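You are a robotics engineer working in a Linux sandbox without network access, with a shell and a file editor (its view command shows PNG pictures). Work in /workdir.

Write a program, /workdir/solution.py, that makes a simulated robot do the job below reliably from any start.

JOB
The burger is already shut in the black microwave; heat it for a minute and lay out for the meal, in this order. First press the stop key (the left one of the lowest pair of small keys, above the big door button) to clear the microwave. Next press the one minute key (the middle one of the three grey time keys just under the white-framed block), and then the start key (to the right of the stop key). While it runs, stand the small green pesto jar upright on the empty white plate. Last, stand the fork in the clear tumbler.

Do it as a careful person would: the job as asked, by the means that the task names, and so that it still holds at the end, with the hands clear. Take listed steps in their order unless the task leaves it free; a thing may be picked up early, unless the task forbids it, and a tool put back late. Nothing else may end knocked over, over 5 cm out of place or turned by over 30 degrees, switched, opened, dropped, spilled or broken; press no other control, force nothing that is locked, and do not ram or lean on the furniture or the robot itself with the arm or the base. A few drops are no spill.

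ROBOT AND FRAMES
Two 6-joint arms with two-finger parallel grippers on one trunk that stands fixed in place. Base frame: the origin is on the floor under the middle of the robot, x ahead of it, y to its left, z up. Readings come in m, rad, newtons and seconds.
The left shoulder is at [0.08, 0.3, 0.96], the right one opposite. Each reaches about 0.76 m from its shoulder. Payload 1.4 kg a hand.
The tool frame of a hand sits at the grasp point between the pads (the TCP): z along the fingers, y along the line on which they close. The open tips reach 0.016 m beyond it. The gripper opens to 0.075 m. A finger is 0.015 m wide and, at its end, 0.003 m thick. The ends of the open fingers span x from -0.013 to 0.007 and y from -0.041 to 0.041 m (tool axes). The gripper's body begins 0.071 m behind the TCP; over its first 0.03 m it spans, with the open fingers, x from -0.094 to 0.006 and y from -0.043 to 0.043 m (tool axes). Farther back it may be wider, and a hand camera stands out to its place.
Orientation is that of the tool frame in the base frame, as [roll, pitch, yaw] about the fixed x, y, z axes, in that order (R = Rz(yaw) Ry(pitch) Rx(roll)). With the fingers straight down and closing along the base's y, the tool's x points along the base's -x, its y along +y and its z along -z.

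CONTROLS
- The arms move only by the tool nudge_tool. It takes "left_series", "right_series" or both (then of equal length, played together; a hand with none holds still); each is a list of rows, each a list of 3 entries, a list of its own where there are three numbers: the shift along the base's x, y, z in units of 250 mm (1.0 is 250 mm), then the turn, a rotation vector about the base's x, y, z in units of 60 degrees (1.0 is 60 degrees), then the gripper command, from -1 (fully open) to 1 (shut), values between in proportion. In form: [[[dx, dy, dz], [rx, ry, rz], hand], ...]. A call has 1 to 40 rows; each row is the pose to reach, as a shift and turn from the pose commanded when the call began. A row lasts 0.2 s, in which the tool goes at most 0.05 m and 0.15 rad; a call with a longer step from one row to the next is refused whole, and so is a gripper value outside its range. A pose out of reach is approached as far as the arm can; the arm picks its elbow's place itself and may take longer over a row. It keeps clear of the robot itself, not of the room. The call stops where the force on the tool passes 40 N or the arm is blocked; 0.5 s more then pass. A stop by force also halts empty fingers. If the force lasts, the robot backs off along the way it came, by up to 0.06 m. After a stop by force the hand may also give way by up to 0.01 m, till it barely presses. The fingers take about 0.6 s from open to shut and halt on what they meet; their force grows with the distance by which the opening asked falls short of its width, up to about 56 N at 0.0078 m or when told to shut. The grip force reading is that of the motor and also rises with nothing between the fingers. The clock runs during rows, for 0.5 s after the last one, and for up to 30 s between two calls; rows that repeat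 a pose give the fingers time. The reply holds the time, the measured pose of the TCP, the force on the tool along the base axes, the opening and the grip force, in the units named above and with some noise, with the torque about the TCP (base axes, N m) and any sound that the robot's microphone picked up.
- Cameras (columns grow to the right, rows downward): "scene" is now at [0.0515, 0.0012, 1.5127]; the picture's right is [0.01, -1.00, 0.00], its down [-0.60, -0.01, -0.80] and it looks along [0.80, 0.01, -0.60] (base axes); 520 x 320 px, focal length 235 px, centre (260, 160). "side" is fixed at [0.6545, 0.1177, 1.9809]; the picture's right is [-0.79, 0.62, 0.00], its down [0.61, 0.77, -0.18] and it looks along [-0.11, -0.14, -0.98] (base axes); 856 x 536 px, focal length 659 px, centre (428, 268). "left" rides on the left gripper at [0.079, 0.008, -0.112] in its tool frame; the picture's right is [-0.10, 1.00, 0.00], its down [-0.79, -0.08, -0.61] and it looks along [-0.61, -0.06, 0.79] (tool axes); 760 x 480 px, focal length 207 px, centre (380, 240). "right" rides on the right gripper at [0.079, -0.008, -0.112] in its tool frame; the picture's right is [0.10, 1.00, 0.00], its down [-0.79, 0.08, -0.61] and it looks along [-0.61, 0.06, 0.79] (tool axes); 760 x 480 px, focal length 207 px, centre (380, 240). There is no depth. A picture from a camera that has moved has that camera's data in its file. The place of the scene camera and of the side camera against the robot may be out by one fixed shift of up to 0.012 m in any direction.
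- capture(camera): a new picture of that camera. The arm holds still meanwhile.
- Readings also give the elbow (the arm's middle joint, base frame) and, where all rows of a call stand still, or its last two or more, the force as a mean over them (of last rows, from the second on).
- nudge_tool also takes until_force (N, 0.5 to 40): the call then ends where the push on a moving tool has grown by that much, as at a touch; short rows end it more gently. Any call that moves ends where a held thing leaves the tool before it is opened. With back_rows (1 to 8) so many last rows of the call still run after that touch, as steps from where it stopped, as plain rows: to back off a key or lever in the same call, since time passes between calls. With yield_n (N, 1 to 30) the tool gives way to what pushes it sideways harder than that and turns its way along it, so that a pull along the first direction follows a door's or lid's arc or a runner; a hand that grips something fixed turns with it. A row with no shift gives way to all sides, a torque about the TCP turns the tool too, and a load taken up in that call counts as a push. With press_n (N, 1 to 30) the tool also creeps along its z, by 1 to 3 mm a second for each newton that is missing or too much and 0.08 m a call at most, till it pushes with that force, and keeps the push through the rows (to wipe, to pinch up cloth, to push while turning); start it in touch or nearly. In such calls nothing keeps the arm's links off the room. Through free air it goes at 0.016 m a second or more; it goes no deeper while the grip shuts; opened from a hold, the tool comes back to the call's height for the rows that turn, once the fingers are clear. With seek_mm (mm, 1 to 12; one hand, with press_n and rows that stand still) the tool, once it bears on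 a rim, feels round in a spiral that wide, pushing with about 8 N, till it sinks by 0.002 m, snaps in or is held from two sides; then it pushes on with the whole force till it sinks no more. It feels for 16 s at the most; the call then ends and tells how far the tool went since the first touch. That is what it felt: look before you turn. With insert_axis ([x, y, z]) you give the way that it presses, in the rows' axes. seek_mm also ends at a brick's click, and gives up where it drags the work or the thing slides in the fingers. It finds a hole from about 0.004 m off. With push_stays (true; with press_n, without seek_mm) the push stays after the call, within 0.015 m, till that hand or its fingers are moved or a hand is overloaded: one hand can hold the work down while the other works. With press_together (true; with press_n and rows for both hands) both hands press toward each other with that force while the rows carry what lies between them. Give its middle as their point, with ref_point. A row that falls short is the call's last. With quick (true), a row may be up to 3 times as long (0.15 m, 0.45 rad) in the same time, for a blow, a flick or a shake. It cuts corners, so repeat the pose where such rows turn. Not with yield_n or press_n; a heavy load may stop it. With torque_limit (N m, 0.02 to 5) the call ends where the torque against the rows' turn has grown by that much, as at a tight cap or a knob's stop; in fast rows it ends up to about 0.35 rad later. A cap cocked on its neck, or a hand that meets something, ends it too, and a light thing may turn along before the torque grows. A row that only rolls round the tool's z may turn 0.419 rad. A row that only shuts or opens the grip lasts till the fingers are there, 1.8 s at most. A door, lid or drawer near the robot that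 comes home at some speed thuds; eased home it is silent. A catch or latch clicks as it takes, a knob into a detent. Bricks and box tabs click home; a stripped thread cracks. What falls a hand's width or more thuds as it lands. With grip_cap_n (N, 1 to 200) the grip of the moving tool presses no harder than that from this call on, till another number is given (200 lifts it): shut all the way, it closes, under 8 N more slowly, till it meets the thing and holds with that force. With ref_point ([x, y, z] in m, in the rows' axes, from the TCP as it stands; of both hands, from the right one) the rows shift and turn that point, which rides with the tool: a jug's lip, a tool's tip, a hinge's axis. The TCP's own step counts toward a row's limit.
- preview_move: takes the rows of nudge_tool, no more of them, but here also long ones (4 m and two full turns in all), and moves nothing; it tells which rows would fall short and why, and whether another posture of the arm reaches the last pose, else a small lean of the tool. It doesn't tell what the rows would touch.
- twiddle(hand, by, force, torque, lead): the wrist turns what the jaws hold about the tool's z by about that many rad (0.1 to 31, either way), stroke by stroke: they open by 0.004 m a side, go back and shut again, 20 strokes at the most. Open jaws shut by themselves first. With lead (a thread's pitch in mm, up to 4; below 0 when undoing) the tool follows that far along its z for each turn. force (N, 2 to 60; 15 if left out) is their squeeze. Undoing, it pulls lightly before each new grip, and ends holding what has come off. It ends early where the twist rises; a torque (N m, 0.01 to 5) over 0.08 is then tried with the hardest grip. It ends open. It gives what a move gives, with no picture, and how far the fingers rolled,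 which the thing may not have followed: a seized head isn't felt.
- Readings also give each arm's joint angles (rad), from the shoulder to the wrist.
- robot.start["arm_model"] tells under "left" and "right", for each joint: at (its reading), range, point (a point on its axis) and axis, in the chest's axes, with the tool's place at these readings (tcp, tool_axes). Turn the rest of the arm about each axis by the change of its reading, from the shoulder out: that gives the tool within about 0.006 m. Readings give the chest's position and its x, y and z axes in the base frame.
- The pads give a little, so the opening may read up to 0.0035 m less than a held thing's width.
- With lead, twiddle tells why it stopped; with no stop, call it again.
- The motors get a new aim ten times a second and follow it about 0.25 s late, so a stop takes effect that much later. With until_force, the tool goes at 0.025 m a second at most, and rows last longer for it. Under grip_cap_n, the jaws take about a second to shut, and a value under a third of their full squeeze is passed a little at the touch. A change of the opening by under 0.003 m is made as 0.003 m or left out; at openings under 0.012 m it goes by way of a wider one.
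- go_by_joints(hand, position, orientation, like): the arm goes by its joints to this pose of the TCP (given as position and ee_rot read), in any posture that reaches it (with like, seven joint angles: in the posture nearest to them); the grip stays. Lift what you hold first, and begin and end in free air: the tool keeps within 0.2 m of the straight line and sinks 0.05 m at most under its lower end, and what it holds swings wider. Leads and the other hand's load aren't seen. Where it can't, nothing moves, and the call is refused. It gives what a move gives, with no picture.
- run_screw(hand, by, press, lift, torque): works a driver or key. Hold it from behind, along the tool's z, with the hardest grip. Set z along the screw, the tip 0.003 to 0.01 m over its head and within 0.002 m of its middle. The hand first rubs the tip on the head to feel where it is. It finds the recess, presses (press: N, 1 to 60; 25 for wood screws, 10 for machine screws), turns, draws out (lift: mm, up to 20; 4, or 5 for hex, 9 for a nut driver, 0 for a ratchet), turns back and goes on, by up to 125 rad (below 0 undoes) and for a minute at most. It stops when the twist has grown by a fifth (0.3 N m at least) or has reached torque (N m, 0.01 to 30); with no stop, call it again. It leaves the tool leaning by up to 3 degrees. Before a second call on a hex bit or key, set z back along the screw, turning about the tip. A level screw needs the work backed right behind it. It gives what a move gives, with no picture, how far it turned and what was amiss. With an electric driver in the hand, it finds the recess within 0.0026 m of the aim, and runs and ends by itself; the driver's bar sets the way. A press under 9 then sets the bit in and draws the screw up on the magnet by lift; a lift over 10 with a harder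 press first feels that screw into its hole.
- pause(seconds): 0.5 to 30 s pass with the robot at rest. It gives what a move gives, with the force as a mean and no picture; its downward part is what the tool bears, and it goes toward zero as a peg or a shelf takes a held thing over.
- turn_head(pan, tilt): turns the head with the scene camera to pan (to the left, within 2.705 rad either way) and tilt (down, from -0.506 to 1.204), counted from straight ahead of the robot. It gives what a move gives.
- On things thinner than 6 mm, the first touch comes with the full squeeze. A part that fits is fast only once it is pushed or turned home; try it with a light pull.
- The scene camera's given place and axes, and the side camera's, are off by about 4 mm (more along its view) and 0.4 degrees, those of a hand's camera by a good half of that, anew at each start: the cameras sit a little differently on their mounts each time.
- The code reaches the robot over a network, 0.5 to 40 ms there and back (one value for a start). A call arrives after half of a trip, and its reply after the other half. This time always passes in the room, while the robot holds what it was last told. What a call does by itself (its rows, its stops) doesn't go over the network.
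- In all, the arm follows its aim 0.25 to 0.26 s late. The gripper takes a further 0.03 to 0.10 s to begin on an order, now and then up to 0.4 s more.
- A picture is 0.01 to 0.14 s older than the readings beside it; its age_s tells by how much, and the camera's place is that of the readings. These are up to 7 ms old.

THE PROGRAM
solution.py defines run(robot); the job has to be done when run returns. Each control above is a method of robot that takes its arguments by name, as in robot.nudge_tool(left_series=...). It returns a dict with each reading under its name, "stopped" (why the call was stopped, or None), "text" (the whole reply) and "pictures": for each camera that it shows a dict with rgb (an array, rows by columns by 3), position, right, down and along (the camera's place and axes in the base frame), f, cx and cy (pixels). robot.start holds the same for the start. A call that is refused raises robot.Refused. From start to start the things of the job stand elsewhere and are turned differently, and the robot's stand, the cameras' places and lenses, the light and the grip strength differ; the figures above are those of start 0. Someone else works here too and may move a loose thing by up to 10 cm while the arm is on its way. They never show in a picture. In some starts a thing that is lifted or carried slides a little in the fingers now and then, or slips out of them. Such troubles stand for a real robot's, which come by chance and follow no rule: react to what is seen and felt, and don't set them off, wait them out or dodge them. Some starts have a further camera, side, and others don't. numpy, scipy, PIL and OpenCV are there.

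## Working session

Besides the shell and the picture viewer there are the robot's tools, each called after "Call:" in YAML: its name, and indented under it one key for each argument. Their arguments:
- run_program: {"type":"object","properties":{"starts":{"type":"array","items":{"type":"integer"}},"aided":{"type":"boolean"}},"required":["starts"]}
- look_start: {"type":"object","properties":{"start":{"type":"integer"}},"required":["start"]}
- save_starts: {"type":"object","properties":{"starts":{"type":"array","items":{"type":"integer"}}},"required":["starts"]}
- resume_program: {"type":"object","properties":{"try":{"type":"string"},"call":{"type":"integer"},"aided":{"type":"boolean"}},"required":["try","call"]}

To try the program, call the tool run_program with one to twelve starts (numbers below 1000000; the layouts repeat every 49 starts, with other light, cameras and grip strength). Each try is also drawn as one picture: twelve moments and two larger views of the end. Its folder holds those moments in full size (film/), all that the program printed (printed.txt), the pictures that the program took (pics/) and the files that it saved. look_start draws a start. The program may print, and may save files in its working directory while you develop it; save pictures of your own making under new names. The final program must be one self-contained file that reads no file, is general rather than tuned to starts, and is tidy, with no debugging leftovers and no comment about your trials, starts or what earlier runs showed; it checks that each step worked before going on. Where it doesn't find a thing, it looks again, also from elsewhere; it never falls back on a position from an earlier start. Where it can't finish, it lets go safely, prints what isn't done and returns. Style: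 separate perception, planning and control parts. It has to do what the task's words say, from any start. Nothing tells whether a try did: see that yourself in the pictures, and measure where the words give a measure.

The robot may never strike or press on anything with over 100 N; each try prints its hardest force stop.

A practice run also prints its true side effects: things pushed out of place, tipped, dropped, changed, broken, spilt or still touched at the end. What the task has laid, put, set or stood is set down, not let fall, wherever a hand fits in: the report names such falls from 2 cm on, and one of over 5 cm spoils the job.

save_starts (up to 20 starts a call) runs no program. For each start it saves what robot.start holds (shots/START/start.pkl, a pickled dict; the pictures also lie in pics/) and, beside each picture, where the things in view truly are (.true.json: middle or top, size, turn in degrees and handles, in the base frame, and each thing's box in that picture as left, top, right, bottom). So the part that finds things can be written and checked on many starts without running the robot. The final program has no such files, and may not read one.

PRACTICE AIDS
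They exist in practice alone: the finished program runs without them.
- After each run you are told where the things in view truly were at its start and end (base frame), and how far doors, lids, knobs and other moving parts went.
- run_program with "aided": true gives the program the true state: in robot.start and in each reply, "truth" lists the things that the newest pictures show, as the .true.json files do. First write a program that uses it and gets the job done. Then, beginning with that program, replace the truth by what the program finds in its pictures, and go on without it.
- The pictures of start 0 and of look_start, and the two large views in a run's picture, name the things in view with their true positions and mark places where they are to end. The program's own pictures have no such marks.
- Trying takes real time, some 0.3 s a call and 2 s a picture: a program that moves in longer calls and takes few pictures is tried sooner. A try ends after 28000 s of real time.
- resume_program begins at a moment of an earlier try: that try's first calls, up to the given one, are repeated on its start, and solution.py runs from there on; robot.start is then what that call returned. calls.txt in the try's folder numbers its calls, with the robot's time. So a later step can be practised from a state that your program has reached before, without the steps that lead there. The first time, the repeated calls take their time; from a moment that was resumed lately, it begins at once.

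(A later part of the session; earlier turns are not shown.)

```bash
cd /workdir; wc -l src/*.py; cat src/b_things.py
```

```text
   89 src/a_head.py
  492 src/b_things.py
  154 src/c_panel.py
  307 src/d_plan.py
  642 src/e_control.py
 1684 total
# ======================================================================================
# Perception: pictures
# ======================================================================================

def blur(image, sigma):
    return cv2.GaussianBlur(image, (0, 0), sigma)


def ramp(values, low, high):
    return np.clip((values - low) / (high - low), 0, 1)


def hull_mask(shape, pixels):
    return cv2.fillConvexPoly(np.zeros(shape, np.float32), cv2.convexHull(pixels.round().astype(np.int32)), 1)


def edge_field(channels, floor=5.0):
    """Direction of edges as a doubled angle, of length 1 where they stand clear of the grain."""
    across, down = (cv2.Sobel(channels, cv2.CV_32F, *axis) for axis in ((1, 0), (0, 1)))
    xx, xy, yy = (blur((a * b).sum(axis=2), 0.7) for a, b in ((across, across), (across, down), (down, down)))
    strength = xx + yy
    return np.dstack([yy - xx, -2 * xy]) / (strength + floor * np.percentile(strength[::3, ::3], 30) + 1e-4)[..., None]


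def line_field(shade):
    """The same for thin dark lines; along bright ones it is negative."""
    xx, xy, yy = (cv2.Sobel(shade, cv2.CV_32F, *order) for order in ((2, 0), (1, 1), (0, 2)))
    strength = np.hypot(yy - xx, 2 * xy)
    grain = 4 * np.percentile(strength[::3, ::3], 30) + 1e-2
    return np.dstack([yy - xx, -2 * xy]) / np.hypot(strength, grain)[..., None]


class View:
    """A picture with its pinhole camera. That of a hand may be tilted about `pivot`, its TCP."""

    def __init__(self, picture, pivot=None):
        self.rgb = np.asarray(picture["rgb"], np.float32)
        self.grey = self.rgb.mean(axis=2)
        self.position = np.array(picture["position"], float)
        self.axes = np.array([picture["right"], picture["down"], picture["along"]], float)
        self.focal = float(picture["f"])
        self.centre = np.array([picture["cx"], picture["cy"]]) - 0.5
        self.pivot = pivot
        self.free = np.ones(self.grey.shape, np.float32)    # 0 where the robot hides the room

    def project(self, points):
        local = (points - self.position) @ self.axes.T
        return local[..., :2] / np.maximum(local[..., 2:], 1e-3) * self.focal + self.centre

    def project_placed(self, points, places, turns):
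        """Columns and rows (places x points) of a thing's points with the thing at each place and turn."""
        poses = self.axes @ np.dstack([turns, places - self.position])
        local = poses.reshape(-1, 4).astype(np.float32) @ np.c_[points, np.ones(len(points))].T.astype(np.float32)
        scale = self.focal / np.maximum(local[2::3], 1e-3)
        return local[0::3] * scale + float(self.centre[0]), local[1::3] * scale + float(self.centre[1])

    def ray(self, pixel):
        return (np.asarray(pixel) - self.centre) / self.focal @ self.axes[:2] + self.axes[2]

    def sample(self, image, points, border=cv2.BORDER_CONSTANT):
        return cv2.remap(image, self.project(points).astype(np.float32), None, cv2.INTER_LINEAR, borderMode=border)

    def shows(self, points):
        pixels = self.project(points)
        return ((pixels > 0) & (pixels < self.grey.shape[::-1])).all(axis=-1)

    def hide(self, points):
        """Takes the space spanned by these points out of the picture."""
        self.free *= 1 - self.covered_by(points)

    def covered_by(self, points):
        return hull_mask(self.grey.shape, np.clip(self.project(points), -3000, 3000))

    def within(self, mask):
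        """The same view with its edges and colours cut down to this part of the picture."""
        part = copy(self)
        part.edges = self.edges * mask[..., None]
        part.colours = {name: image * mask for name, image in self.colours.items()}
        return part

    @cached_property
    def shades(self):
        """Log brightness and a softer green against blue."""
        logs = np.log(self.rgb + 12)
        return np.dstack([blur(np.log(self.grey + 12), 0.6), 0.5 * blur(logs[..., 1] - logs[..., 2], 1.0)])

    @cached_property
    def edges(self):
        return edge_field(self.shades) * self.free[..., None]

    @cached_property
    def dark_lines(self):
        return line_field(self.shades[..., 0]) * self.free[..., None]

    @cached_property
    def odd(self):
        """Where something small differs from what lies round it."""
        size = 2 * int(np.clip(0.03 * self.focal / abs(self.position[2] - COUNTER), 8, 50)) + 1
        around = blur(cv2.medianBlur(self.rgb.astype(np.uint8), size).astype(np.float32), 2)
        change = np.log((blur(self.rgb, 0.6) + 12) / (around + 12))
        shade, warmth = change.mean(axis=2), blur(change[..., 0] - change[..., 2], 1.0)
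        return ramp(blur(np.hypot(shade, 2.5 * warmth), 0.7), 0.04, 0.14)

    @cached_property
    def colours(self):
        """Maps from 0 to 1 of what each pixel is or is not, judged against the counter's colour."""
        counter = counter_grid(*WORK_AREA, 0.01)
        pixels = self.sample(self.rgb, counter)[self.sample(self.free * (1 - self.odd), counter) > 0.9]
        grey = np.median(pixels, axis=0) if len(pixels) else self.rgb.mean(axis=(0, 1))
        red, green, blue = np.moveaxis((blur(self.rgb, 0.6) + 6) / (grey + 6), 2, 0)
        tint = blur(np.hypot(np.log(red / green), np.log(blue / green)), 1.0)
        plain = ramp(green, 0.4, 0.55) * ramp(green, 1.8, 1.5) * ramp(tint, 0.28, 0.15)
        maps = dict(odd=self.odd, black=ramp(green, 0.7, 0.45), not_plain=1 - plain,
                    not_bare=1 - plain * (1 - self.odd), not_white=ramp(np.minimum(red, blue), 1.6, 1.25),
                    not_green=1 - ramp(np.log(green / blue), 0.08, 0.25) * ramp(np.log(green / red), -0.02, 0.06))
        return {name: (image * self.free).astype(np.float32) for name, image in maps.items()}


# ======================================================================================
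# Perception: jar, plate, tumbler and fork
# ======================================================================================

WORK_AREA = (np.array([0.26, -0.50]), np.array([0.76, 0.52]))   # what the arms reach of a counter
LEFT_AREA = (np.array([0.26, -0.10]), np.array([0.70, 0.52]))   # where the left hand can take a flat thing


def counter_grid(low, high, step, z=COUNTER):
    x, y = np.meshgrid(np.arange(low[0], high[0], step), np.arange(low[1], high[1], step))
    return np.dstack([x, y, np.full(x.shape, z)])


RIGHT_WAY_UP = Pose(np.zeros(3), np.eye(3))


@dataclass
class Sighting:
    place: np.ndarray       # the middle of the thing's foot; seen by a hand, as that hand's readings would have it
    heading: float
    score: float = 0.0
    tilt: tuple = (0.0, 0.0, 0.0)   # of the room as that camera sees it
    rest: Pose = RIGHT_WAY_UP       # how the thing lies on its foot

    @property
    def pose(self):
        return Pose(self.place, turn(np.radians(self.heading) * UP)).then(self.rest)


class Cue:
    """Lines (n x 3, in mm) of a thing that show in a picture as "edges" or as "dark_lines"."""

    def __init__(self, kind, weight, *lines):
        self.kind, self.weight = kind, weight
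        self.points = np.vstack([line[1:] + line[:-1] for line in lines]) / 2000
        self.ahead = self.points + np.vstack([np.diff(line, axis=0) for line in lines]) / 10000

    def keep(self, chosen):
        self.points, self.ahead = self.points[chosen], self.ahead[chosen]

    def match(self, view, places, turns):
        pixels = view.project_placed(self.points, places, turns)
        field = cv2.remap(getattr(view, self.kind), *pixels, cv2.INTER_LINEAR)
        x, y = np.subtract(view.project_placed(self.ahead, places, turns), pixels)
        return ((field[..., 0] * (x * x - y * y) + field[..., 1] * 2 * x * y) / (x * x + y * y + 1e-9)).mean(axis=1)


class Patch:
    """Points (in mm) on or round a thing, to be looked up in one of a picture's colour maps."""

    def __init__(self, colour, weight, *points):
        self.colour, self.weight, self.points = colour, weight, np.vstack(points) / 1000

    def keep(self, chosen):
        self.points = self.points[chosen]

    def match(self, view, places, turns):
        pixels = view.project_placed(self.points, places, turns)
        return cv2.remap(view.colours[self.colour], *pixels, cv2.INTER_LINEAR).mean(axis=1)


def match_shape(view, shape, places, turns):
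    """Scores up to 1 for a shape at each of these places and turns.

    A shape is a list of signs that add to the score, and a list of faults, each of which takes
    up to its weight's share of the score away.
    """
    signs, faults = shape
    score = sum(sign.weight * sign.match(view, places, turns) for sign in signs)
    for fault in faults:
        score = score * (1 - fault.weight * ramp(fault.match(view, places, turns), 0.25, 0.8))
    return score


def arc(radius, z, count, half_angle=180.0):
    """Points of a level circle, about the side (-x) that faces the camera."""
    angles = np.radians(np.linspace(-half_angle, half_angle, count))
    return np.c_[-radius * np.cos(angles), radius * np.sin(angles), np.full(count, z)]


def flanks(profile, count, distance):
    """The two outlines of a round thing with this (radius, z) profile, seen from that far."""
    radii, heights = np.array(profile, float).T
    z = np.linspace(heights[0], heights[-1], count)
    radius = np.interp(z, heights, radii)
    inward = np.minimum(radius / (1000 * distance), 0.7)
    return [np.c_[-radius * inward, side * radius * np.sqrt(1 - inward ** 2), z] for side in (-1, 1)]


def jar_shape(distance):
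    outline = Cue("edges", 0.8, *flanks([(29.5, 4), (29.5, 58), (25, 67)], 15, distance), arc(28.5, 1, 13, 75),
                  arc(30, 7, 9, 65), arc(30, 52, 9, 65),    # the label's edges
                  *flanks([(25.5, 77), (25.5, 88)], 5, distance), arc(25.5, 89, 13), arc(25.5, 76, 9, 70))
    lid = Patch("black", 0.2, arc(25.5, 79, 5, 50), arc(25.5, 86, 4, 45))
    return [outline, lid], [Patch("not_green", 0.6, arc(28, 60, 9, 60))]


def plate_shape(distance):
    return [Cue("edges", 1.0, arc(99.5, 19, 49))], [Patch("not_white", 0.8, arc(88, 17, 16), arc(55, 9, 10))]


def tumbler_shape(distance):
    outline = Cue("edges", 0.5, *flanks([(35.5, 8), (39, 84)], 11, distance), arc(39, 92, 25), arc(35, 0, 9, 70))
    inside = Patch("not_plain", 0.7, arc(28, 91, 9), arc(36, 60, 5, 60), arc(35, 25, 5, 60), arc(48, 0, 7, 100))
    return [outline, Cue("dark_lines", 0.5, arc(38.5, 91, 41))], [inside]


FORK_SPINE = np.array([     # along, half width, height (mm), from the handle's end to the tines' tips
    (-97, 5.0, 3), (-88, 5.5, 3), (-27, 4.2, 8), (0, 3.2, 11), (14, 3.0, 11), (21, 4.8, 10), (30, 9.5, 7),
    (38, 11.8, 5), (50, 12.0, 3), (65, 11.5, 5), (80, 11.0, 11), (97, 10.5, 21)])


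def fork_line(start, end, count, share=0.0):
    """Points along the fork, at this share of its half width from the middle."""
    along = np.linspace(start, end, count)
    width, z = (np.interp(along, FORK_SPINE[:, 0], column) for column in FORK_SPINE.T[1:])
    return np.c_[along, share * width, z]


FORK_HULL = np.vstack([fork_line(-97, 97, 14, side) for side in (-1, 1)]) / 1000
# Its bend lets a fallen fork come to rest on either edge.
FORK_ON_EDGE = [Pose(np.array([0, 0.007 * side, 0.01]), turn([0, -0.047, 0]) @ turn([1.74 * side, 0, 0]))
                for side in (-1, 1)]


def fork_outline(weight):
    lines = [fork_line(-92, 97, 40, side) for side in (-1, 1)] + [fork_line(58, 97, 7, side / 3) for side in (-1, 1)]
    return Cue("edges", weight, *lines, arc(5.6, 3, 11, 70) - [91.7, 0, 0])


def fork_shape(rest):
    body = [fork_line(-95, 45, 30)] + [fork_line(28, 94, 12, share) for share in (-0.9, -0.3, 0.3, 0.9)]
    beside = [fork_line(-96, 97, 12, side) + 15 * side * rest.axes[1] for side in (-1, 1)]
    beyond = [np.c_[along, np.zeros(3), np.full(3, z)] for along, z in (([-112, -120, -128], 3), ([114, 122, 130], 21))]
    return ([fork_outline(0.6), Patch("odd", 0.4, *body)],
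            [Patch("not_bare", 0.6, side) for side in beside] + [Patch("not_bare", 0.5, *beyond)])


def part_in_view(view, shape, pose):
    """The shape less those points of its signs that are hidden or out of the picture in this pose."""
    room = cv2.erode(view.free, np.ones((9, 9)), borderValue=0)
    for sign in shape[0]:
        shown = view.sample(room, pose.carry(sign.points)[None])[0] > 0.5
        if shown.mean() > 0.3:
            sign.keep(shown)
    return shape


def best_trial(merit, cover, counts):
    """Maximises a batch function near zero, with a cloud of trials that shrinks round the best ones."""
    random, mean = np.random.default_rng(0), np.zeros(len(cover))
    for count in counts:
        trials = random.multivariate_normal(mean, cover, count)
        best = trials[np.argsort(merit(trials))[-30:]]
        mean, cover = best.mean(axis=0), 1.2 * np.cov(best.T) + 0.2 * cover
    return mean


def fit_shape(view, shape, guess, z, swing=0.0, leash=np.inf, depth=0.009):
    """Fine fit from a guess whose place is good to about `leash` and whose heading to about `swing` degrees.

    A hand is truly a few degrees and millimetres off its readings, so in its pictures the thing
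    may also seem tilted, and higher or lower than z by about `depth`.
    """
    pivot, loose = (guess.place, 0.0) if view.pivot is None else (view.pivot, 1.0)

    def judge(trials):
        tilts = guess.tilt + trials[:, 3:] * [loose, loose, 0]
        turns, places = turn(tilts), guess.place + trials[:, :3] * [1, 1, loose]
        headings = guess.heading + swing * trials[:, 5]
        if leash < np.inf:
            truly, seeming = places, pivot + np.einsum("nij,nj->ni", turns, places - pivot)
        else:
            truly, seeming = pivot + np.einsum("nji,nj->ni", turns, places - pivot), places
        doubt = ((tilts / 0.045) ** 2 + ((truly - guess.place) / leash) ** 2).sum(axis=1)
        doubt += ((truly[:, 2] - z) / depth) ** 2
        turns = turns @ turn(np.radians(headings)[:, None] * UP)
        score = match_shape(view, shape, seeming + turns @ guess.rest.position, turns @ guess.rest.axes)
        return truly, headings, score - 0.004 * doubt, tilts

    sight = np.r_[0.05 * loose * (guess.place - view.position), 0, 0, 0] * (leash == np.inf)
    cover = np.diag([0.006, 0.006, 0.004, 0.04, 0.04, 1]) ** 2 + np.outer(sight, sight)
    best = best_trial(lambda trials: judge(trials)[2], cover, [1500, 700] + [300] * 11 if loose else [400] + [150] * 6)
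    return Sighting(*(part[0] for part in judge(best[None])), guess.rest)


def search_area(near, reach, whole=WORK_AREA):
    return whole if near is None else (near[:2] - reach, near[:2] + reach)


def best_spots(scores, places):
    """Indices of the best score and of up to two rivals elsewhere."""
    left, found = scores.copy(), []
    while not found or (len(found) < 3 and left.max() > 0.75 * scores.max()):
        found.append(left.argmax())
        left[apart(places, places[found[-1]]) < 0.03] = -1
    return found


def find_round(view, make_shape, near, reach, z):
    """The best match for an upright round thing that stands at height z."""
    heights = [z] if view.pivot is None else z + np.linspace(-0.024, 0.024, 9)
    places = np.vstack([counter_grid(*search_area(near, reach), 0.005, height).reshape(-1, 3) for height in heights])
    places = places[view.shows(places + 0.03 * UP)]
    if len(places) == 0:
        return Sighting(view.position, 0.0)
    facing = turn(np.radians(heading_of(places - view.position))[:, None] * UP)
    shape = make_shape(apart(places, view.position).mean())
    scores = np.concatenate([match_shape(view, shape, places[i:i + 500], facing[i:i + 500])
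                             for i in range(0, len(places), 500)])
    guesses = [Sighting(place, heading_of(place - view.position)) for place in places[best_spots(scores, places)]]
    fits = [fit_shape(view, make_shape(apart(guess.place, view.position)), guess, z) for guess in guesses]
    return max(fits, key=lambda fit: fit.score)


def track_round(view, make_shape, place, leash=np.inf):
    """A round thing on the counter near where it was last seen; a part of it in view will do."""
    guess = Sighting(place, heading_of(place - view.position))
    shape = part_in_view(view, make_shape(apart(place, view.position)), guess.pose)
    return fit_shape(view, shape, guess, COUNTER, leash=leash)


def bareness(view, place):
    """The share of the counter round this place that shows bare."""
    disc = place + np.vstack([arc(radius, 0, radius // 2) for radius in (10, 25, 40, 55, 70)]) / 1000
    return view.sample(view.free - view.colours["not_bare"], disc[None]).mean()


def open_counter(view, grid, tumbler):
    """The part of the picture that lies behind the counter's front edge, less the tumbler."""
    bare = view.sample(view.free - view.colours["not_bare"], grid)
    solid = cv2.morphologyEx((bare > 0.5).astype(np.uint8), cv2.MORPH_OPEN, np.ones((5, 5)))
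    labels = cv2.connectedComponents(solid, connectivity=4)[1]
    sizes = np.bincount(labels.ravel(), (np.outer(*(np.hanning(size) ** 2 for size in bare.shape)) * solid).ravel())
    main = cv2.erode((sizes > 0.4 * sizes.max())[labels].astype(np.uint8), np.ones((5, 5))) > 0
    inner = np.maximum.accumulate(main, axis=1) & view.shows(grid)
    if not inner.any():
        return np.zeros_like(view.free)
    margin = 5 if view.pivot is None else 5 + 50 * apart(tumbler, view.pivot)
    glass = tumbler + np.vstack([arc(39 + margin, 92 + margin, 13), arc(36 + margin, -margin, 13)]) / 1000
    return view.covered_by(grid[inner]) * (1 - view.covered_by(glass))


def find_fork(view, tumbler, near, reach, rests):
    """The best match for the fork lying in one of these ways; its heading points to the tines."""
    step, half = 0.002, 60
    low, high = search_area(near, reach, LEFT_AREA)
    grid = counter_grid(low - half * step, high + half * step, step, COUNTER + 0.007)
    counter = view.within(open_counter(view, grid, tumbler))
    odd, bare = view.sample(counter.colours["odd"], grid), 1 - view.sample(counter.colours["not_bare"], grid)
    places = grid[half:-half, half:-half].reshape(-1, 3) - 0.007 * UP
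    y, x = 1000 * step * np.mgrid[-half:half + 1, -half:half + 1]
    headings, scores = np.arange(0, 180, 5.0), []
    for cos, sin, _ in map(level, headings):
        along, across = x * cos + y * sin, y * cos - x * sin
        bars = [((np.abs(along) < 97) & (np.abs(across - offset) < 5)).astype(np.float32) for offset in (0, -21, 21)]
        middle, left, right = (cv2.matchTemplate(image, bar / bar.sum(), cv2.TM_CCORR).ravel()
                               for image, bar in zip((odd, bare, bare), bars))
        scores.append(middle * np.minimum(left, right) * (left + right))
    turned, scores = headings[np.argmax(scores, axis=0)], np.max(scores, axis=0)
    fits = [fit_shape(counter, fork_shape(rest), Sighting(places[spot], turned[spot] + flip, rest=rest), COUNTER, 3.0)
            for spot, flip, rest in product(best_spots(scores, places), (0, 180), rests)]
    best = max(fits, key=lambda fit: fit.score)
    return replace(track_fork(view, best, rests), score=best.score)


def track_fork(view, fork, rests, leash=0.008):
    """The fork, either way round, near where it was last seen and whatever lies beside it."""
    guesses = [replace(fork, heading=fork.heading + flip, rest=rest) for flip, rest in product((0, 180), rests)]
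    shapes = [part_in_view(view, (fork_shape(guess.rest)[0], []), guess.pose) for guess in guesses]
    fits = [fit_shape(view, shape, guess, COUNTER, 3.0, leash, 0.004) for shape, guess in zip(shapes, guesses)]
    return max(fits, key=lambda fit: fit.score)


def fit_pose(view, shape, pose, pivot, spread):
    """The best score and pose near this one; `spread` is the play along and about the pivot's axes."""
    start = pose.seen_from(pivot)

    def judge(trials):
        turns = turn(trials[:, 3:])
        places, turns = pivot.carry(trials[:, :3] + turns @ start.position), pivot.axes @ turns @ start.axes
        return match_shape(view, shape, places, turns) - 0.004 * ((trials / spread) ** 2).sum(axis=1), places, turns

    best = best_trial(lambda trials: judge(trials)[0], np.diag(np.square(spread)), [1000, 500] + [250] * 8)
    score, places, turns = judge(best[None])
    return float(score[0]), Pose(places[0], turns[0])


def find_held_jar(view, hand, held):
    """The pose in tool axes of a jar that was held at `held` and may have slid down between the pads."""
    fits = []
    for slide in np.arange(0, 0.05, 0.012):
        pose = hand.then(held.shifted(-slide * held.axes[:, 2]))
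        shape = part_in_view(view, (jar_shape(0.13)[0], []), pose)
        pivot = Pose(hand.position, pose.axes)
        fits.append(fit_pose(view, shape, pose, pivot, [0.003, 0.002, 0.006, 0.04, 0.05, 0.01]))
    score, pose = max(fits, key=lambda fit: fit[0])
    slide = pose.seen_from(hand.then(held)).position[2]
    return held.shifted(slide * held.axes[:, 2]) if score > 0.4 and abs(slide) > 0.005 else held


def find_held_fork(view, hand, held):
    """The same for a fork, which may have slid along itself or swung about the pads."""
    fits = []
    for slide, swing in [(0, 0), (-0.012, 0), (0.012, 0), (0.024, 0), (0, -0.4), (0, -0.8), (0, 0.4)]:
        slid = held.shifted(slide * held.axes[:, 0] * np.sign(held.axes[0, 0]))
        pose = hand.then(Pose(np.zeros(3), turn([0, swing, 0])).then(slid))
        shape = part_in_view(view, ([fork_outline(1.0)], []), pose)
        score, pose = fit_pose(view, shape, pose, hand, [0.004, 0.001, 0.002, 0.04, 0.12 if swing else 0.02, 0.015])
        fits.append((score - 5 * abs(slide) - 0.2 * bool(swing), pose.seen_from(hand)))
    score, pose = max(fits, key=lambda fit: fit[0])
    return pose if score > 0.45 and np.abs(pose.carry(FORK_HULL) - held.carry(FORK_HULL)).max() > 0.01 else held


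def find_standing_fork(view, tumbler, tines_down):
    """The score of the best match for the fork leaning in the tumbler, toward any side."""
    low_end, scores = FORK_SPINE[-1 if tines_down else 0] * [0.001, 0, 0.001], []
    for toward, spin in product(range(0, 360, 30), (0, 180)):
        axes = Rotation.from_euler("ZYX", [toward, 120 if tines_down else -60, spin], degrees=True).as_matrix()
        foot = Pose(tumbler + TUMBLER_FLOOR * UP - 0.026 * level(toward), axes)
        pose = foot.shifted(-axes @ low_end)
        scores.append(fit_pose(view, ([fork_outline(1.0)], []), pose, foot, [0.005, 0.007, 0.005, 0.6, 0.08, 0.12])[0])
    return max(scores)


# ======================================================================================
# Perception: the robot's own hand
# ======================================================================================

FINGER_COVER = np.array([     # mm in tool axes, y outward from the pad
    (x, y, z) for z, xs, ys in ((18, (-13, 6), (-1, 5)), (-18, (-27, 6), (-1, 15)), (-58, (-67, 6), (-1, 27)))
    for x in xs for y in ys])


def hand_view(picture, tcp, axes, opening):
    """A hand camera's picture, with the hand itself left out."""
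    view = View(picture, tcp)
    covers = [(FINGER_COVER + [0, 500 * opening, 0]) * [1, side, 1] for side in (-1, 1)]
    for cover in covers + [np.array([(4, -60, -48), (4, 60, -48), (4, -40, -110), (4, 40, -110)])]:
        view.hide(tcp + cover @ axes.T / 1000)
    return view


# A finger's outline in mm: z, and how far out from the pad.
FINGER_OUTSIDE = np.array([(-17, 12.1), (-9.6, 8.9), (-1.5, 7.1), (7.7, 5.5), (17.5, 3.6)])
FINGER_INSIDE_NEAR = np.array([(-17, -5.8), (-9.1, -4.6), (-0.5, -3.1), (9.1, -1.2), (14.3, 0), (17, 0.3)])
FINGER_INSIDE_FAR = np.array([(-19.7, -10.5), (-3.5, -6.5), (1.2, -5.4), (6.2, -3.1), (14.6, 0), (17.2, 1.5)])


def camera_offset(looks):
    """How far a hand camera sits off its given place, in tool axes, by where its open fingers show.

    Each look is (picture, tcp, tool axes, opening).
    """
    def outline(picture, tcp, axes, opening):
        near = np.sign((picture["position"] - tcp) @ axes[:, 1])
        z, lines = np.linspace(-15, 17, 17), []
        for side, inside in ((near, FINGER_INSIDE_NEAR), (-near, FINGER_INSIDE_FAR)):
            edges = [np.c_[np.full(len(z), 4), side * (500 * opening + np.interp(z, *edge.T)), z]
                     for edge in (FINGER_OUTSIDE, inside)]
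            lines += edges + [np.linspace(edges[0][-1], edges[1][-1], 3) + [0, 0, 0.5]]
        return Cue("edges", 1.0, *lines)

    fits = [(View(look[0]), outline(*look), *look[1:3]) for look in looks]

    def merit(offsets):
        seen = [cue.match(view, tcp - offsets @ axes.T, np.tile(axes, (len(offsets), 1, 1)))
                for view, cue, tcp, axes in fits]
        return np.mean(seen, axis=0) - 0.004 * ((offsets / 0.0025) ** 2).sum(axis=1)

    offset = best_trial(merit, np.eye(3) * 0.003 ** 2, [1000] + [200] * 7)
    return offset, float(merit(offset[None])[0])
```

```bash
cd /workdir; cat src/a_head.py src/d_plan.py
```

```text
"""Heat the burger for a minute, stand the pesto jar on the plate and the fork in the tumbler.

The file has four parts: geometry, perception (pictures to places), planning (places to hand
poses and paths) and control (the moves, and the steps of the job with their checks).
Lengths are in metres unless a name or comment says mm; headings and pitches are in degrees.
"""
import re
from contextlib import suppress
from copy import copy
from dataclasses import dataclass, replace
from functools import cache, cached_property, partial
from itertools import product
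from typing import Callable, NamedTuple

import cv2
import numpy as np
from scipy.optimize import least_squares
from scipy.spatial.transform import Rotation

# ======================================================================================
# Geometry
# ======================================================================================

UP = np.array([0.0, 0.0, 1.0])
COUNTER = 0.90          # height of the counter top
PLATE_FLOOR = 0.009     # of the plate's flat middle, over the counter
TUMBLER_FLOOR = 0.011
TUMBLER_RIM = 0.092
FINGERTIP = 0.016       # beyond the TCP
FULL_OPENING = 0.075


def turn(vector):
    return Rotation.from_rotvec(vector).as_matrix()


def turn_between(first, second):
    return Rotation.from_matrix(second @ np.swapaxes(first, -1, -2)).as_rotvec()


def level(heading):
    """The level unit vector with this heading."""
    return np.array([np.cos(np.radians(heading)), np.sin(np.radians(heading)), 0.0])


def heading_of(vector):
    return np.degrees(np.arctan2(vector[..., 1], vector[..., 0]))


def at_height(place, z):
    return np.array([place[0], place[1], z])


def apart(first, second):
    """Distance as seen from above."""
    return np.linalg.norm((first - second)[..., :2], axis=-1)


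def tool_axes(heading, pitch, roll=0.0):
    """Fingers toward the heading and pitched down; at roll 0 the camera is under them."""
    return Rotation.from_euler("ZYZ", [heading, 90 + pitch, roll], degrees=True).as_matrix()


class Pose(NamedTuple):
    position: np.ndarray
    axes: np.ndarray

    def shifted(self, shift):
        return Pose(self.position + shift, self.axes)

    def backed(self, distance):
        """Drawn back along the fingers."""
        return self.shifted(-distance * self.axes[:, 2])

    def carry(self, points):
        """Points given in tool axes, in the base frame."""
        return self.position + points @ self.axes.T

    def local(self, points):
        return (points - self.position) @ self.axes

    def then(self, other):
        """The pose that is `other` as seen from this one."""
        return Pose(self.carry(other.position), self.axes @ other.axes)

    def seen_from(self, other):
        return Pose(other.local(self.position), other.axes.T @ self.axes)


# ======================================================================================
# Planning
# ======================================================================================

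class Setback(Exception):
    """Something didn't go as planned; the step may start over."""


class Kinematics:
    """One arm's six moving joints, for reach checks and for paths that are straight in the joints."""
    JOINTS = [0, 1, 3, 4, 5, 6]

    def __init__(self, start, side):
        model, chest = start["arm_model"][side], np.array(start["chest position"])
        self.zero, self.limits, points, axes = (np.array(model[key], float)[self.JOINTS]
                                                for key in ("at", "range", "point", "axis"))
        self.points, self.axes = points + chest, axes / np.linalg.norm(axes, axis=1, keepdims=True)
        self.tool = Pose(model["tcp"] + chest, Rotation.from_matrix(np.array(model["tool_axes"]).T).as_matrix())

    def forward(self, angles):
        """For rows of joint angles: the TCP, the tool axes, and the joints' points and axes."""
        turned, shift, points, axes = np.tile(np.eye(3), (len(angles), 1, 1)), np.zeros((len(angles), 3)), [], []
        for point, axis, change in zip(self.points, self.axes, (angles - self.zero).T):
            points.append(turned @ point + shift)
            axes.append(turned @ axis)
            turned = turned @ turn(np.outer(change, axis))
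            shift = points[-1] - turned @ point
        return turned @ self.tool.position + shift, turned @ self.tool.axes, np.stack(points, 1), np.stack(axes, 1)

    def solve(self, poses):
        """Joint angles for each pose, and whether they reach it with some play left."""
        positions, orientations = (np.array(part) for part in zip(*poses))
        angles = np.tile([0, 0.3, 1.6, 0.3, 1.57, 0], (len(poses), 1))
        for _ in range(25):
            tcp, tool, points, axes = self.forward(angles)
            error = np.c_[positions - tcp, 0.2 * turn_between(tool, orientations)]
            rates = np.concatenate([np.cross(axes, tcp[:, None] - points), 0.2 * axes], 2)
            damped = rates @ rates.transpose(0, 2, 1) + 1e-4 * np.eye(6)
            step = np.linalg.solve(damped, rates @ error[..., None])[..., 0]
            step /= np.maximum(1, 2 * np.abs(step).max(axis=1, keepdims=True))
            angles = np.clip(angles + step, *self.limits.T)
        play = np.minimum(angles - self.limits[:, 0], self.limits[:, 1] - angles).min(axis=1)
        return angles, (np.linalg.norm(error, axis=1) < 1e-3) & (play > 0.06) & (angles[:, 2] > 0.5)

    def strain(self, choices):
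        """A cost for each list of poses: endless if one is out of reach, and high for a nearly straight, wobbly arm."""
        angles, reached = self.solve([pose for poses in choices for pose in poses])
        costs = np.where(reached, 30 * np.maximum(0, 0.9 - angles[:, 2]), np.inf)
        return costs.reshape(len(choices), -1).max(axis=1)

    def heading_to(self, place):
        return heading_of(place - self.points[0])

    def distance_to(self, place):
        return apart(place, self.points[0])

    def wrist(self, poses):
        """Points round the joint at the forearm's end, which the tool's pose alone doesn't fix."""
        ball = np.vstack([arc(52 * np.cos(angle), 52 * np.sin(angle), 13) for angle in (0, -0.6, -1.2)]) / 1000
        return (self.forward(self.solve(poses)[0])[2][:, 3, None] + ball).reshape(-1, 3)

    def overhead(self, start, end, points):
        """A path that lifts these points of the hand over all loose things, swings across and comes down."""
        first, last = self.solve([start, end])[0]
        raised = np.linspace(first, last, 12)
        for _ in range(3):
            tcp, axes, joints, _ = self.forward(raised)
            lowest = tcp[:, 2] + (axes[:, 2] @ points.T).min(axis=1)
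            raised[:, 1] -= np.maximum(0, CLEAR_HEIGHT - lowest) / apart(tcp, joints[:, 1])
        corners = np.vstack([first, raised, last])
        tcp, axes = self.forward(corners)[:2]
        rows = np.r_[0, rows_needed(np.diff(tcp, axis=0), turn_between(axes[:-1], axes[1:]), 0.049).cumsum()]
        marks = np.linspace(0, rows[-1], int(1.05 * rows[-1]) + 2)[1:]
        stops = map(Pose, *self.forward(np.column_stack([np.interp(marks, rows, joint) for joint in corners.T]))[:2])
        return straight(start, *stops, step=0.049)


def rows_needed(shift, turning, step):
    return np.maximum(np.linalg.norm(shift, axis=-1) / step, np.linalg.norm(turning, axis=-1) / 0.149)


def straight(start, *stops, step=0.04):
    """Poses along straight lines from the start through the stops."""
    path = []
    for begin, end in zip((start, *stops), stops):
        shift, turning = end.position - begin.position, turn_between(begin.axes, end.axes)
        parts = np.linspace(0, 1, int(0.999 * rows_needed(shift, turning, step)) + 2)[1:]
        path += [Pose(begin.position + shift * part, turn(turning * part) @ begin.axes) for part in parts]
    return path


def hand_points(opening):
    """Points on the outside of the fingers, the gripper's body, the camera and the wrist."""
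    finger = ((0, 4, 16), (5, 12, -17), (-25, 12, -17), (6, 22, -55), (-30, 22, -55), (-65, 22, -60))
    fingers = [(x, side * (500 * opening + out), z) for side in (-1, 1) for x, out, z in finger]
    body = list(product((-94, -60, -27, 6), (-43, 0, 43), (-71, -101)))
    camera = list(product((35, 65, 95), (-20, 20), (-98, -126)))
    wrist = [(-44 + x, y, z) for x, y, _ in arc(38, 0, 7) for z in (-150, -200)]
    return np.array(fingers + body + camera + wrist) / 1000


class Obstacle(NamedTuple):
    foot: np.ndarray
    radius: float
    height: float


def swept(poses, opening):
    return np.vstack([pose.carry(hand_points(opening)) for pose in poses])


def clearance(points, obstacles):
    gaps = [(apart(points, foot) - radius, points[:, 2] - foot[2] - height) for foot, radius, height in obstacles]
    return min(np.where(np.minimum(*gap) > 0, np.hypot(*gap), np.maximum(*gap)).min() for gap in gaps)


def crowding(points, obstacles):
    """The cost of having these points of the robot close to the obstacles."""
    return 3000 * max(0.0, 0.025 - clearance(points, obstacles))


def cheapest(kinematics, choices, what):
    """Of (cost, poses, plan) choices, the plan of the cheapest whose poses are all in reach."""
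    choices = sorted(choices, key=lambda choice: choice[0])
    for first in range(0, len(choices), 60):
        costs, poses, plans = zip(*choices[first:first + 60])
        costs = costs + kinematics.strain(poses)
        if costs.min() < np.inf:
            return plans[costs.argmin()]
    raise Setback(f"{what} is out of reach")


CLEAR_HEIGHT = COUNTER + 0.13
CAMERA = np.array([0.079, 0.0, -0.112])
WRIST = np.array([-0.044, 0.0, -0.24])
KEY_TIP = np.array([0.002, 0.0, 0.0165])
JAR_GRIP_DEPTH = 0.008      # the jar's axis lies this far behind the TCP
JAR_WIDTHS = 0.054, 0.066   # of a grip on its body; the neck and the lid are narrower
JAR_SQUEEZE = 0.04          # the opening asked: full force, but no further push on a jar that has slipped out
JAR_CARRY = 0.035           # its foot over the counter: just clear of the plate's rim
JAR_LIFT = 0.075 * UP       # as commanded; the soft arm hangs lower
JAR_HULL = np.vstack([arc(31, 0, 9), arc(31, 90, 9)]) / 1000
FORK_OPENING = 0.032


def tip_pose(point, axes):
    return Pose(point - axes @ KEY_TIP, axes)


def key_approach(panel, key, axes):
    """From above to just before a key."""
    u, v = KEYS[key]
    return [tip_pose(panel.point(u, height, -gap), axes) for height, gap in ((min(v, 25), 40), (v - 6, 34), (v, 27))]


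def key_axes(panel, pitch, roll):
    """From the left, with the camera beside the fingers, and allowing for the panel's seeming tilt."""
    return panel.axes.T @ panel.upright.axes @ tool_axes(heading_of(panel.axes[2]) - 16, pitch, roll)


def key_sweep(kinematics, panel, key, slant):
    """Points of the hand and the wrist on their way to the key."""
    axes = key_axes(panel.upright, *slant)
    poses = key_approach(panel.upright, key, axes) + [tip_pose(panel.upright.point(*KEYS[key]), axes)]
    return np.vstack([swept(poses, 0), kinematics.wrist(poses)])


def plan_key_slant(kinematics, panel, key, obstacles):
    """Pitch and roll for a key, and the room they leave.

    Fingers skid least with the wrist low, but it has to clear the things on the counter.
    """
    choices = []
    for slant in product(range(8, 21, 3), (95, 75, 60)):
        room = clearance(key_sweep(kinematics, panel, key, slant), obstacles)
        pressed = tip_pose(panel.point(*KEYS[key], 12), key_axes(panel, *slant))
        choices.append((slant[0] - 0.25 * slant[1] - 2000 * min(room, 0.025), [pressed], (slant, room)))
    return cheapest(kinematics, choices, f"the {key} key")


def plan_spare_spot(kinematics, panel, jar, bareness_at):
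    """A bare spot beside the jar where it is out of the wrist's way to the keys."""
    points = np.vstack([key_sweep(kinematics, panel, key, (11, 95)) for key in KEYS])
    spots = [jar + (x, y, 0) for x in (0, -0.03, -0.06) for y in np.arange(-0.24, 0.25, 0.02)]
    return min(spots, key=lambda spot: (100 * apart(spot, jar) - 400 * min(bareness_at(spot), 0.85)
                                        + 3000 * max(0.0, kinematics.distance_to(spot) - 0.64)
                                        + crowding(points, [Obstacle(spot, 0.04, 0.09)])))


def key_stroke(start, panel, reach):
    """One push by `reach` mm and back; it rises by as much as the fingers would skid down under a high wrist."""
    rise = -0.07 * (start.axes @ WRIST * 1000) @ panel.axes[1] - 2
    marks = [(0, reach - 3), (rise, reach), (rise, reach),
             (rise + 4, reach - 10), (rise + 10, reach - 20), (rise + 20, reach - 32)]
    return [start.shifted(np.array([0, -up, inward]) @ panel.axes / 1000) for up, inward in marks]


def plan_overview(kinematics, place):
    """A pose from which the hand's camera shows the counter round this place."""
    choices, outward = [], kinematics.heading_to(place)
    for short, pitch, distance in product((0, 0.08, 0.16), range(45, 91, 5), (0.34, 0.38)):
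        axes = tool_axes(outward, pitch)
        camera = place - short * level(outward) - distance * tool_axes(outward, pitch - 10)[:, 2]
        pose = Pose(camera - axes @ CAMERA, axes)
        choices.append((abs(pitch - 75) + 100 * (0.38 - distance) + 1000 * short, [pose], pose))
    return cheapest(kinematics, choices, "a view of the counter")


def jar_pose(foot, axes):
    """The grip: well below the jar's shoulder, as far as that leaves the camera clear of the counter."""
    height = np.clip(0.027 - axes[2] @ (0.095, 0, -0.098), 0.037, 0.05)
    return Pose(foot + height * UP + JAR_GRIP_DEPTH * axes[:, 2], axes)


def jar_overlook(foot, axes):
    return jar_pose(foot, axes).backed(0.13).shifted(0.045 * UP)


def plan_jar_grip(kinematics, jar, plate, obstacles):
    """Tool axes with which the jar can be both taken and stood on the plate."""
    choices, outward = [], kinematics.heading_to(plate)
    for pitch, swerve, short in product((30, 33, 36, 39, 42, 46, 52, 60), (0, -15, 15, -30, 30), (0, 0.012, 0.025)):
        axes = tool_axes(kinematics.heading_to(jar) + swerve, pitch)
        grip, over_plate = jar_pose(jar, axes), jar_pose(plate - short * level(outward), tool_axes(outward, pitch))
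        poses = [grip, jar_overlook(jar, axes), grip.backed(0.09), grip.shifted(JAR_LIFT), over_plate.shifted(JAR_LIFT)]
        cost = abs(pitch - 42) + abs(swerve) + 800 * short + crowding(swept(poses[:3], FULL_OPENING), obstacles)
        choices.append((cost, poses, axes))
    return cheapest(kinematics, choices, "the jar or the plate")


def plan_set_down(kinematics, held, spot, obstacles):
    """The pose that stands the jar, which has the pose `held` in tool axes, on this spot or a little short of it."""
    choices, outward = [], kinematics.heading_to(spot)
    for swerve, short in product((0, -15, 15, -30, 30), (0, 0.006, 0.012, 0.018, 0.025, 0.032)):
        axes = turn(np.radians(outward + swerve - heading_of(held.axes[2])) * UP) @ held.axes.T
        pose = Pose(spot - short * level(outward) - axes @ held.position, axes)
        poses = [pose, pose.shifted(JAR_LIFT - PLATE_FLOOR * UP), pose.backed(0.08)]
        choices.append((abs(swerve) + 600 * short + crowding(swept(poses, FULL_OPENING), obstacles), poses, pose))
    return cheapest(kinematics, choices, "the jar's place")


@dataclass
class ForkGrip:
    """A way to take the fork; the end on the camera's side will go down into the tumbler."""
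    tines_down: bool
    tilt: float     # of the fingers, along the fork and away from its lower end
    lean: float     # of the fingers, across the fork

    @property
    def along(self):
        return -0.033 if self.tines_down else 0.007

    def pose(self, fork):
        """With the fingertips on the counter."""
        low_end = level(fork.heading + (0 if self.tines_down else 180))
        upright = np.c_[low_end, np.cross(-UP, low_end), -UP]
        axes = upright @ Rotation.from_euler("XY", [self.lean, -self.tilt], degrees=True).as_matrix()
        spot = fork.pose.carry(np.array([self.along, 0, 0.007]))
        return Pose(spot - (FINGERTIP - 0.007 / -axes[2, 2]) * axes[:, 2], axes)

    def overlook(self, fork, distance, outward=None):
        """Drawn back so that the camera sees all of the fork; with a heading, raised toward it for reach."""
        pose = self.pose(fork)
        if outward is not None:
            pose = Pose(pose.position, turn(np.radians(12) * level(outward - 90)) @ pose.axes)
        pose = pose.backed(distance)
        x, _, z = pose.local(fork.pose.carry(FORK_HULL)).T
        return pose.shifted(max(0.0, (x - 0.2 * z - 0.09).max()) * pose.axes[:, 0])


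def plan_fork_grip(kinematics, fork, obstacles):
    choices, outward = [], kinematics.heading_to(fork.place)
    for tines_down, tilt, lean in product((True, False), range(-10, 36, 5), range(-30, 31, 5)):
        grip = ForkGrip(tines_down, tilt, lean)
        poses = [grip.pose(fork), grip.pose(fork).backed(0.04),
                 grip.overlook(fork, 0.055), grip.overlook(fork, 0.12, outward)]
        cost = abs(tilt) + 1.5 * abs(lean) + 5 * (not tines_down) + crowding(swept(poses, FORK_OPENING), obstacles)
        choices.append((cost, poses, grip))
    return cheapest(kinematics, choices, "the fork")


def tumbler_overlook(kinematics, tumbler, aside):
    """This far to the left of the tumbler, so that a held fork doesn't hide it."""
    heading = kinematics.heading_to(tumbler)
    position = tumbler + 0.215 * UP - 0.07 * level(heading) + aside * level(heading + 90)
    return Pose(position, tool_axes(heading + 10 * np.sign(aside), 45))


def plan_insertion(kinematics, outline, tumbler, obstacles):
    """Poses for the fork with this outline in tool axes: its end over the tumbler's middle, and on the floor."""
    run = outline[outline[:, 0].argmax()] - outline[outline[:, 0].argmin()]
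    tilt = np.degrees(np.arctan2(-run[2], run[0]))
    choices, counter = [], Obstacle(tumbler, 1.0, 0.005)
    for pitch, swerve in product(range(-16, 45, 4), (0, -15, 15, -30, 30)):
        axes = tool_axes(kinematics.heading_to(tumbler) + swerve, pitch)
        hanging = outline @ axes.T
        lowest = hanging[:, 2].min()
        inside, end = hanging[hanging[:, 2] < lowest + TUMBLER_RIM], hanging[hanging[:, 2] < lowest + 0.01]
        entry = Pose(tumbler + TUMBLER_RIM * UP - at_height(end.mean(axis=0), lowest), axes)
        middle = (inside.min(axis=0) + inside.max(axis=0)) / 2
        rest = Pose(tumbler + TUMBLER_FLOOR * UP - at_height(middle, lowest), axes)
        poses = [rest, entry.shifted(0.05 * UP), rest.backed(0.07)]
        cost = 0.1 * (pitch + tilt - 18) ** 2 + abs(swerve) + crowding(swept(poses, 0.05), [*obstacles, counter])
        choices.append((cost, poses, (entry, rest)))
    return cheapest(kinematics, choices, "the tumbler")
```

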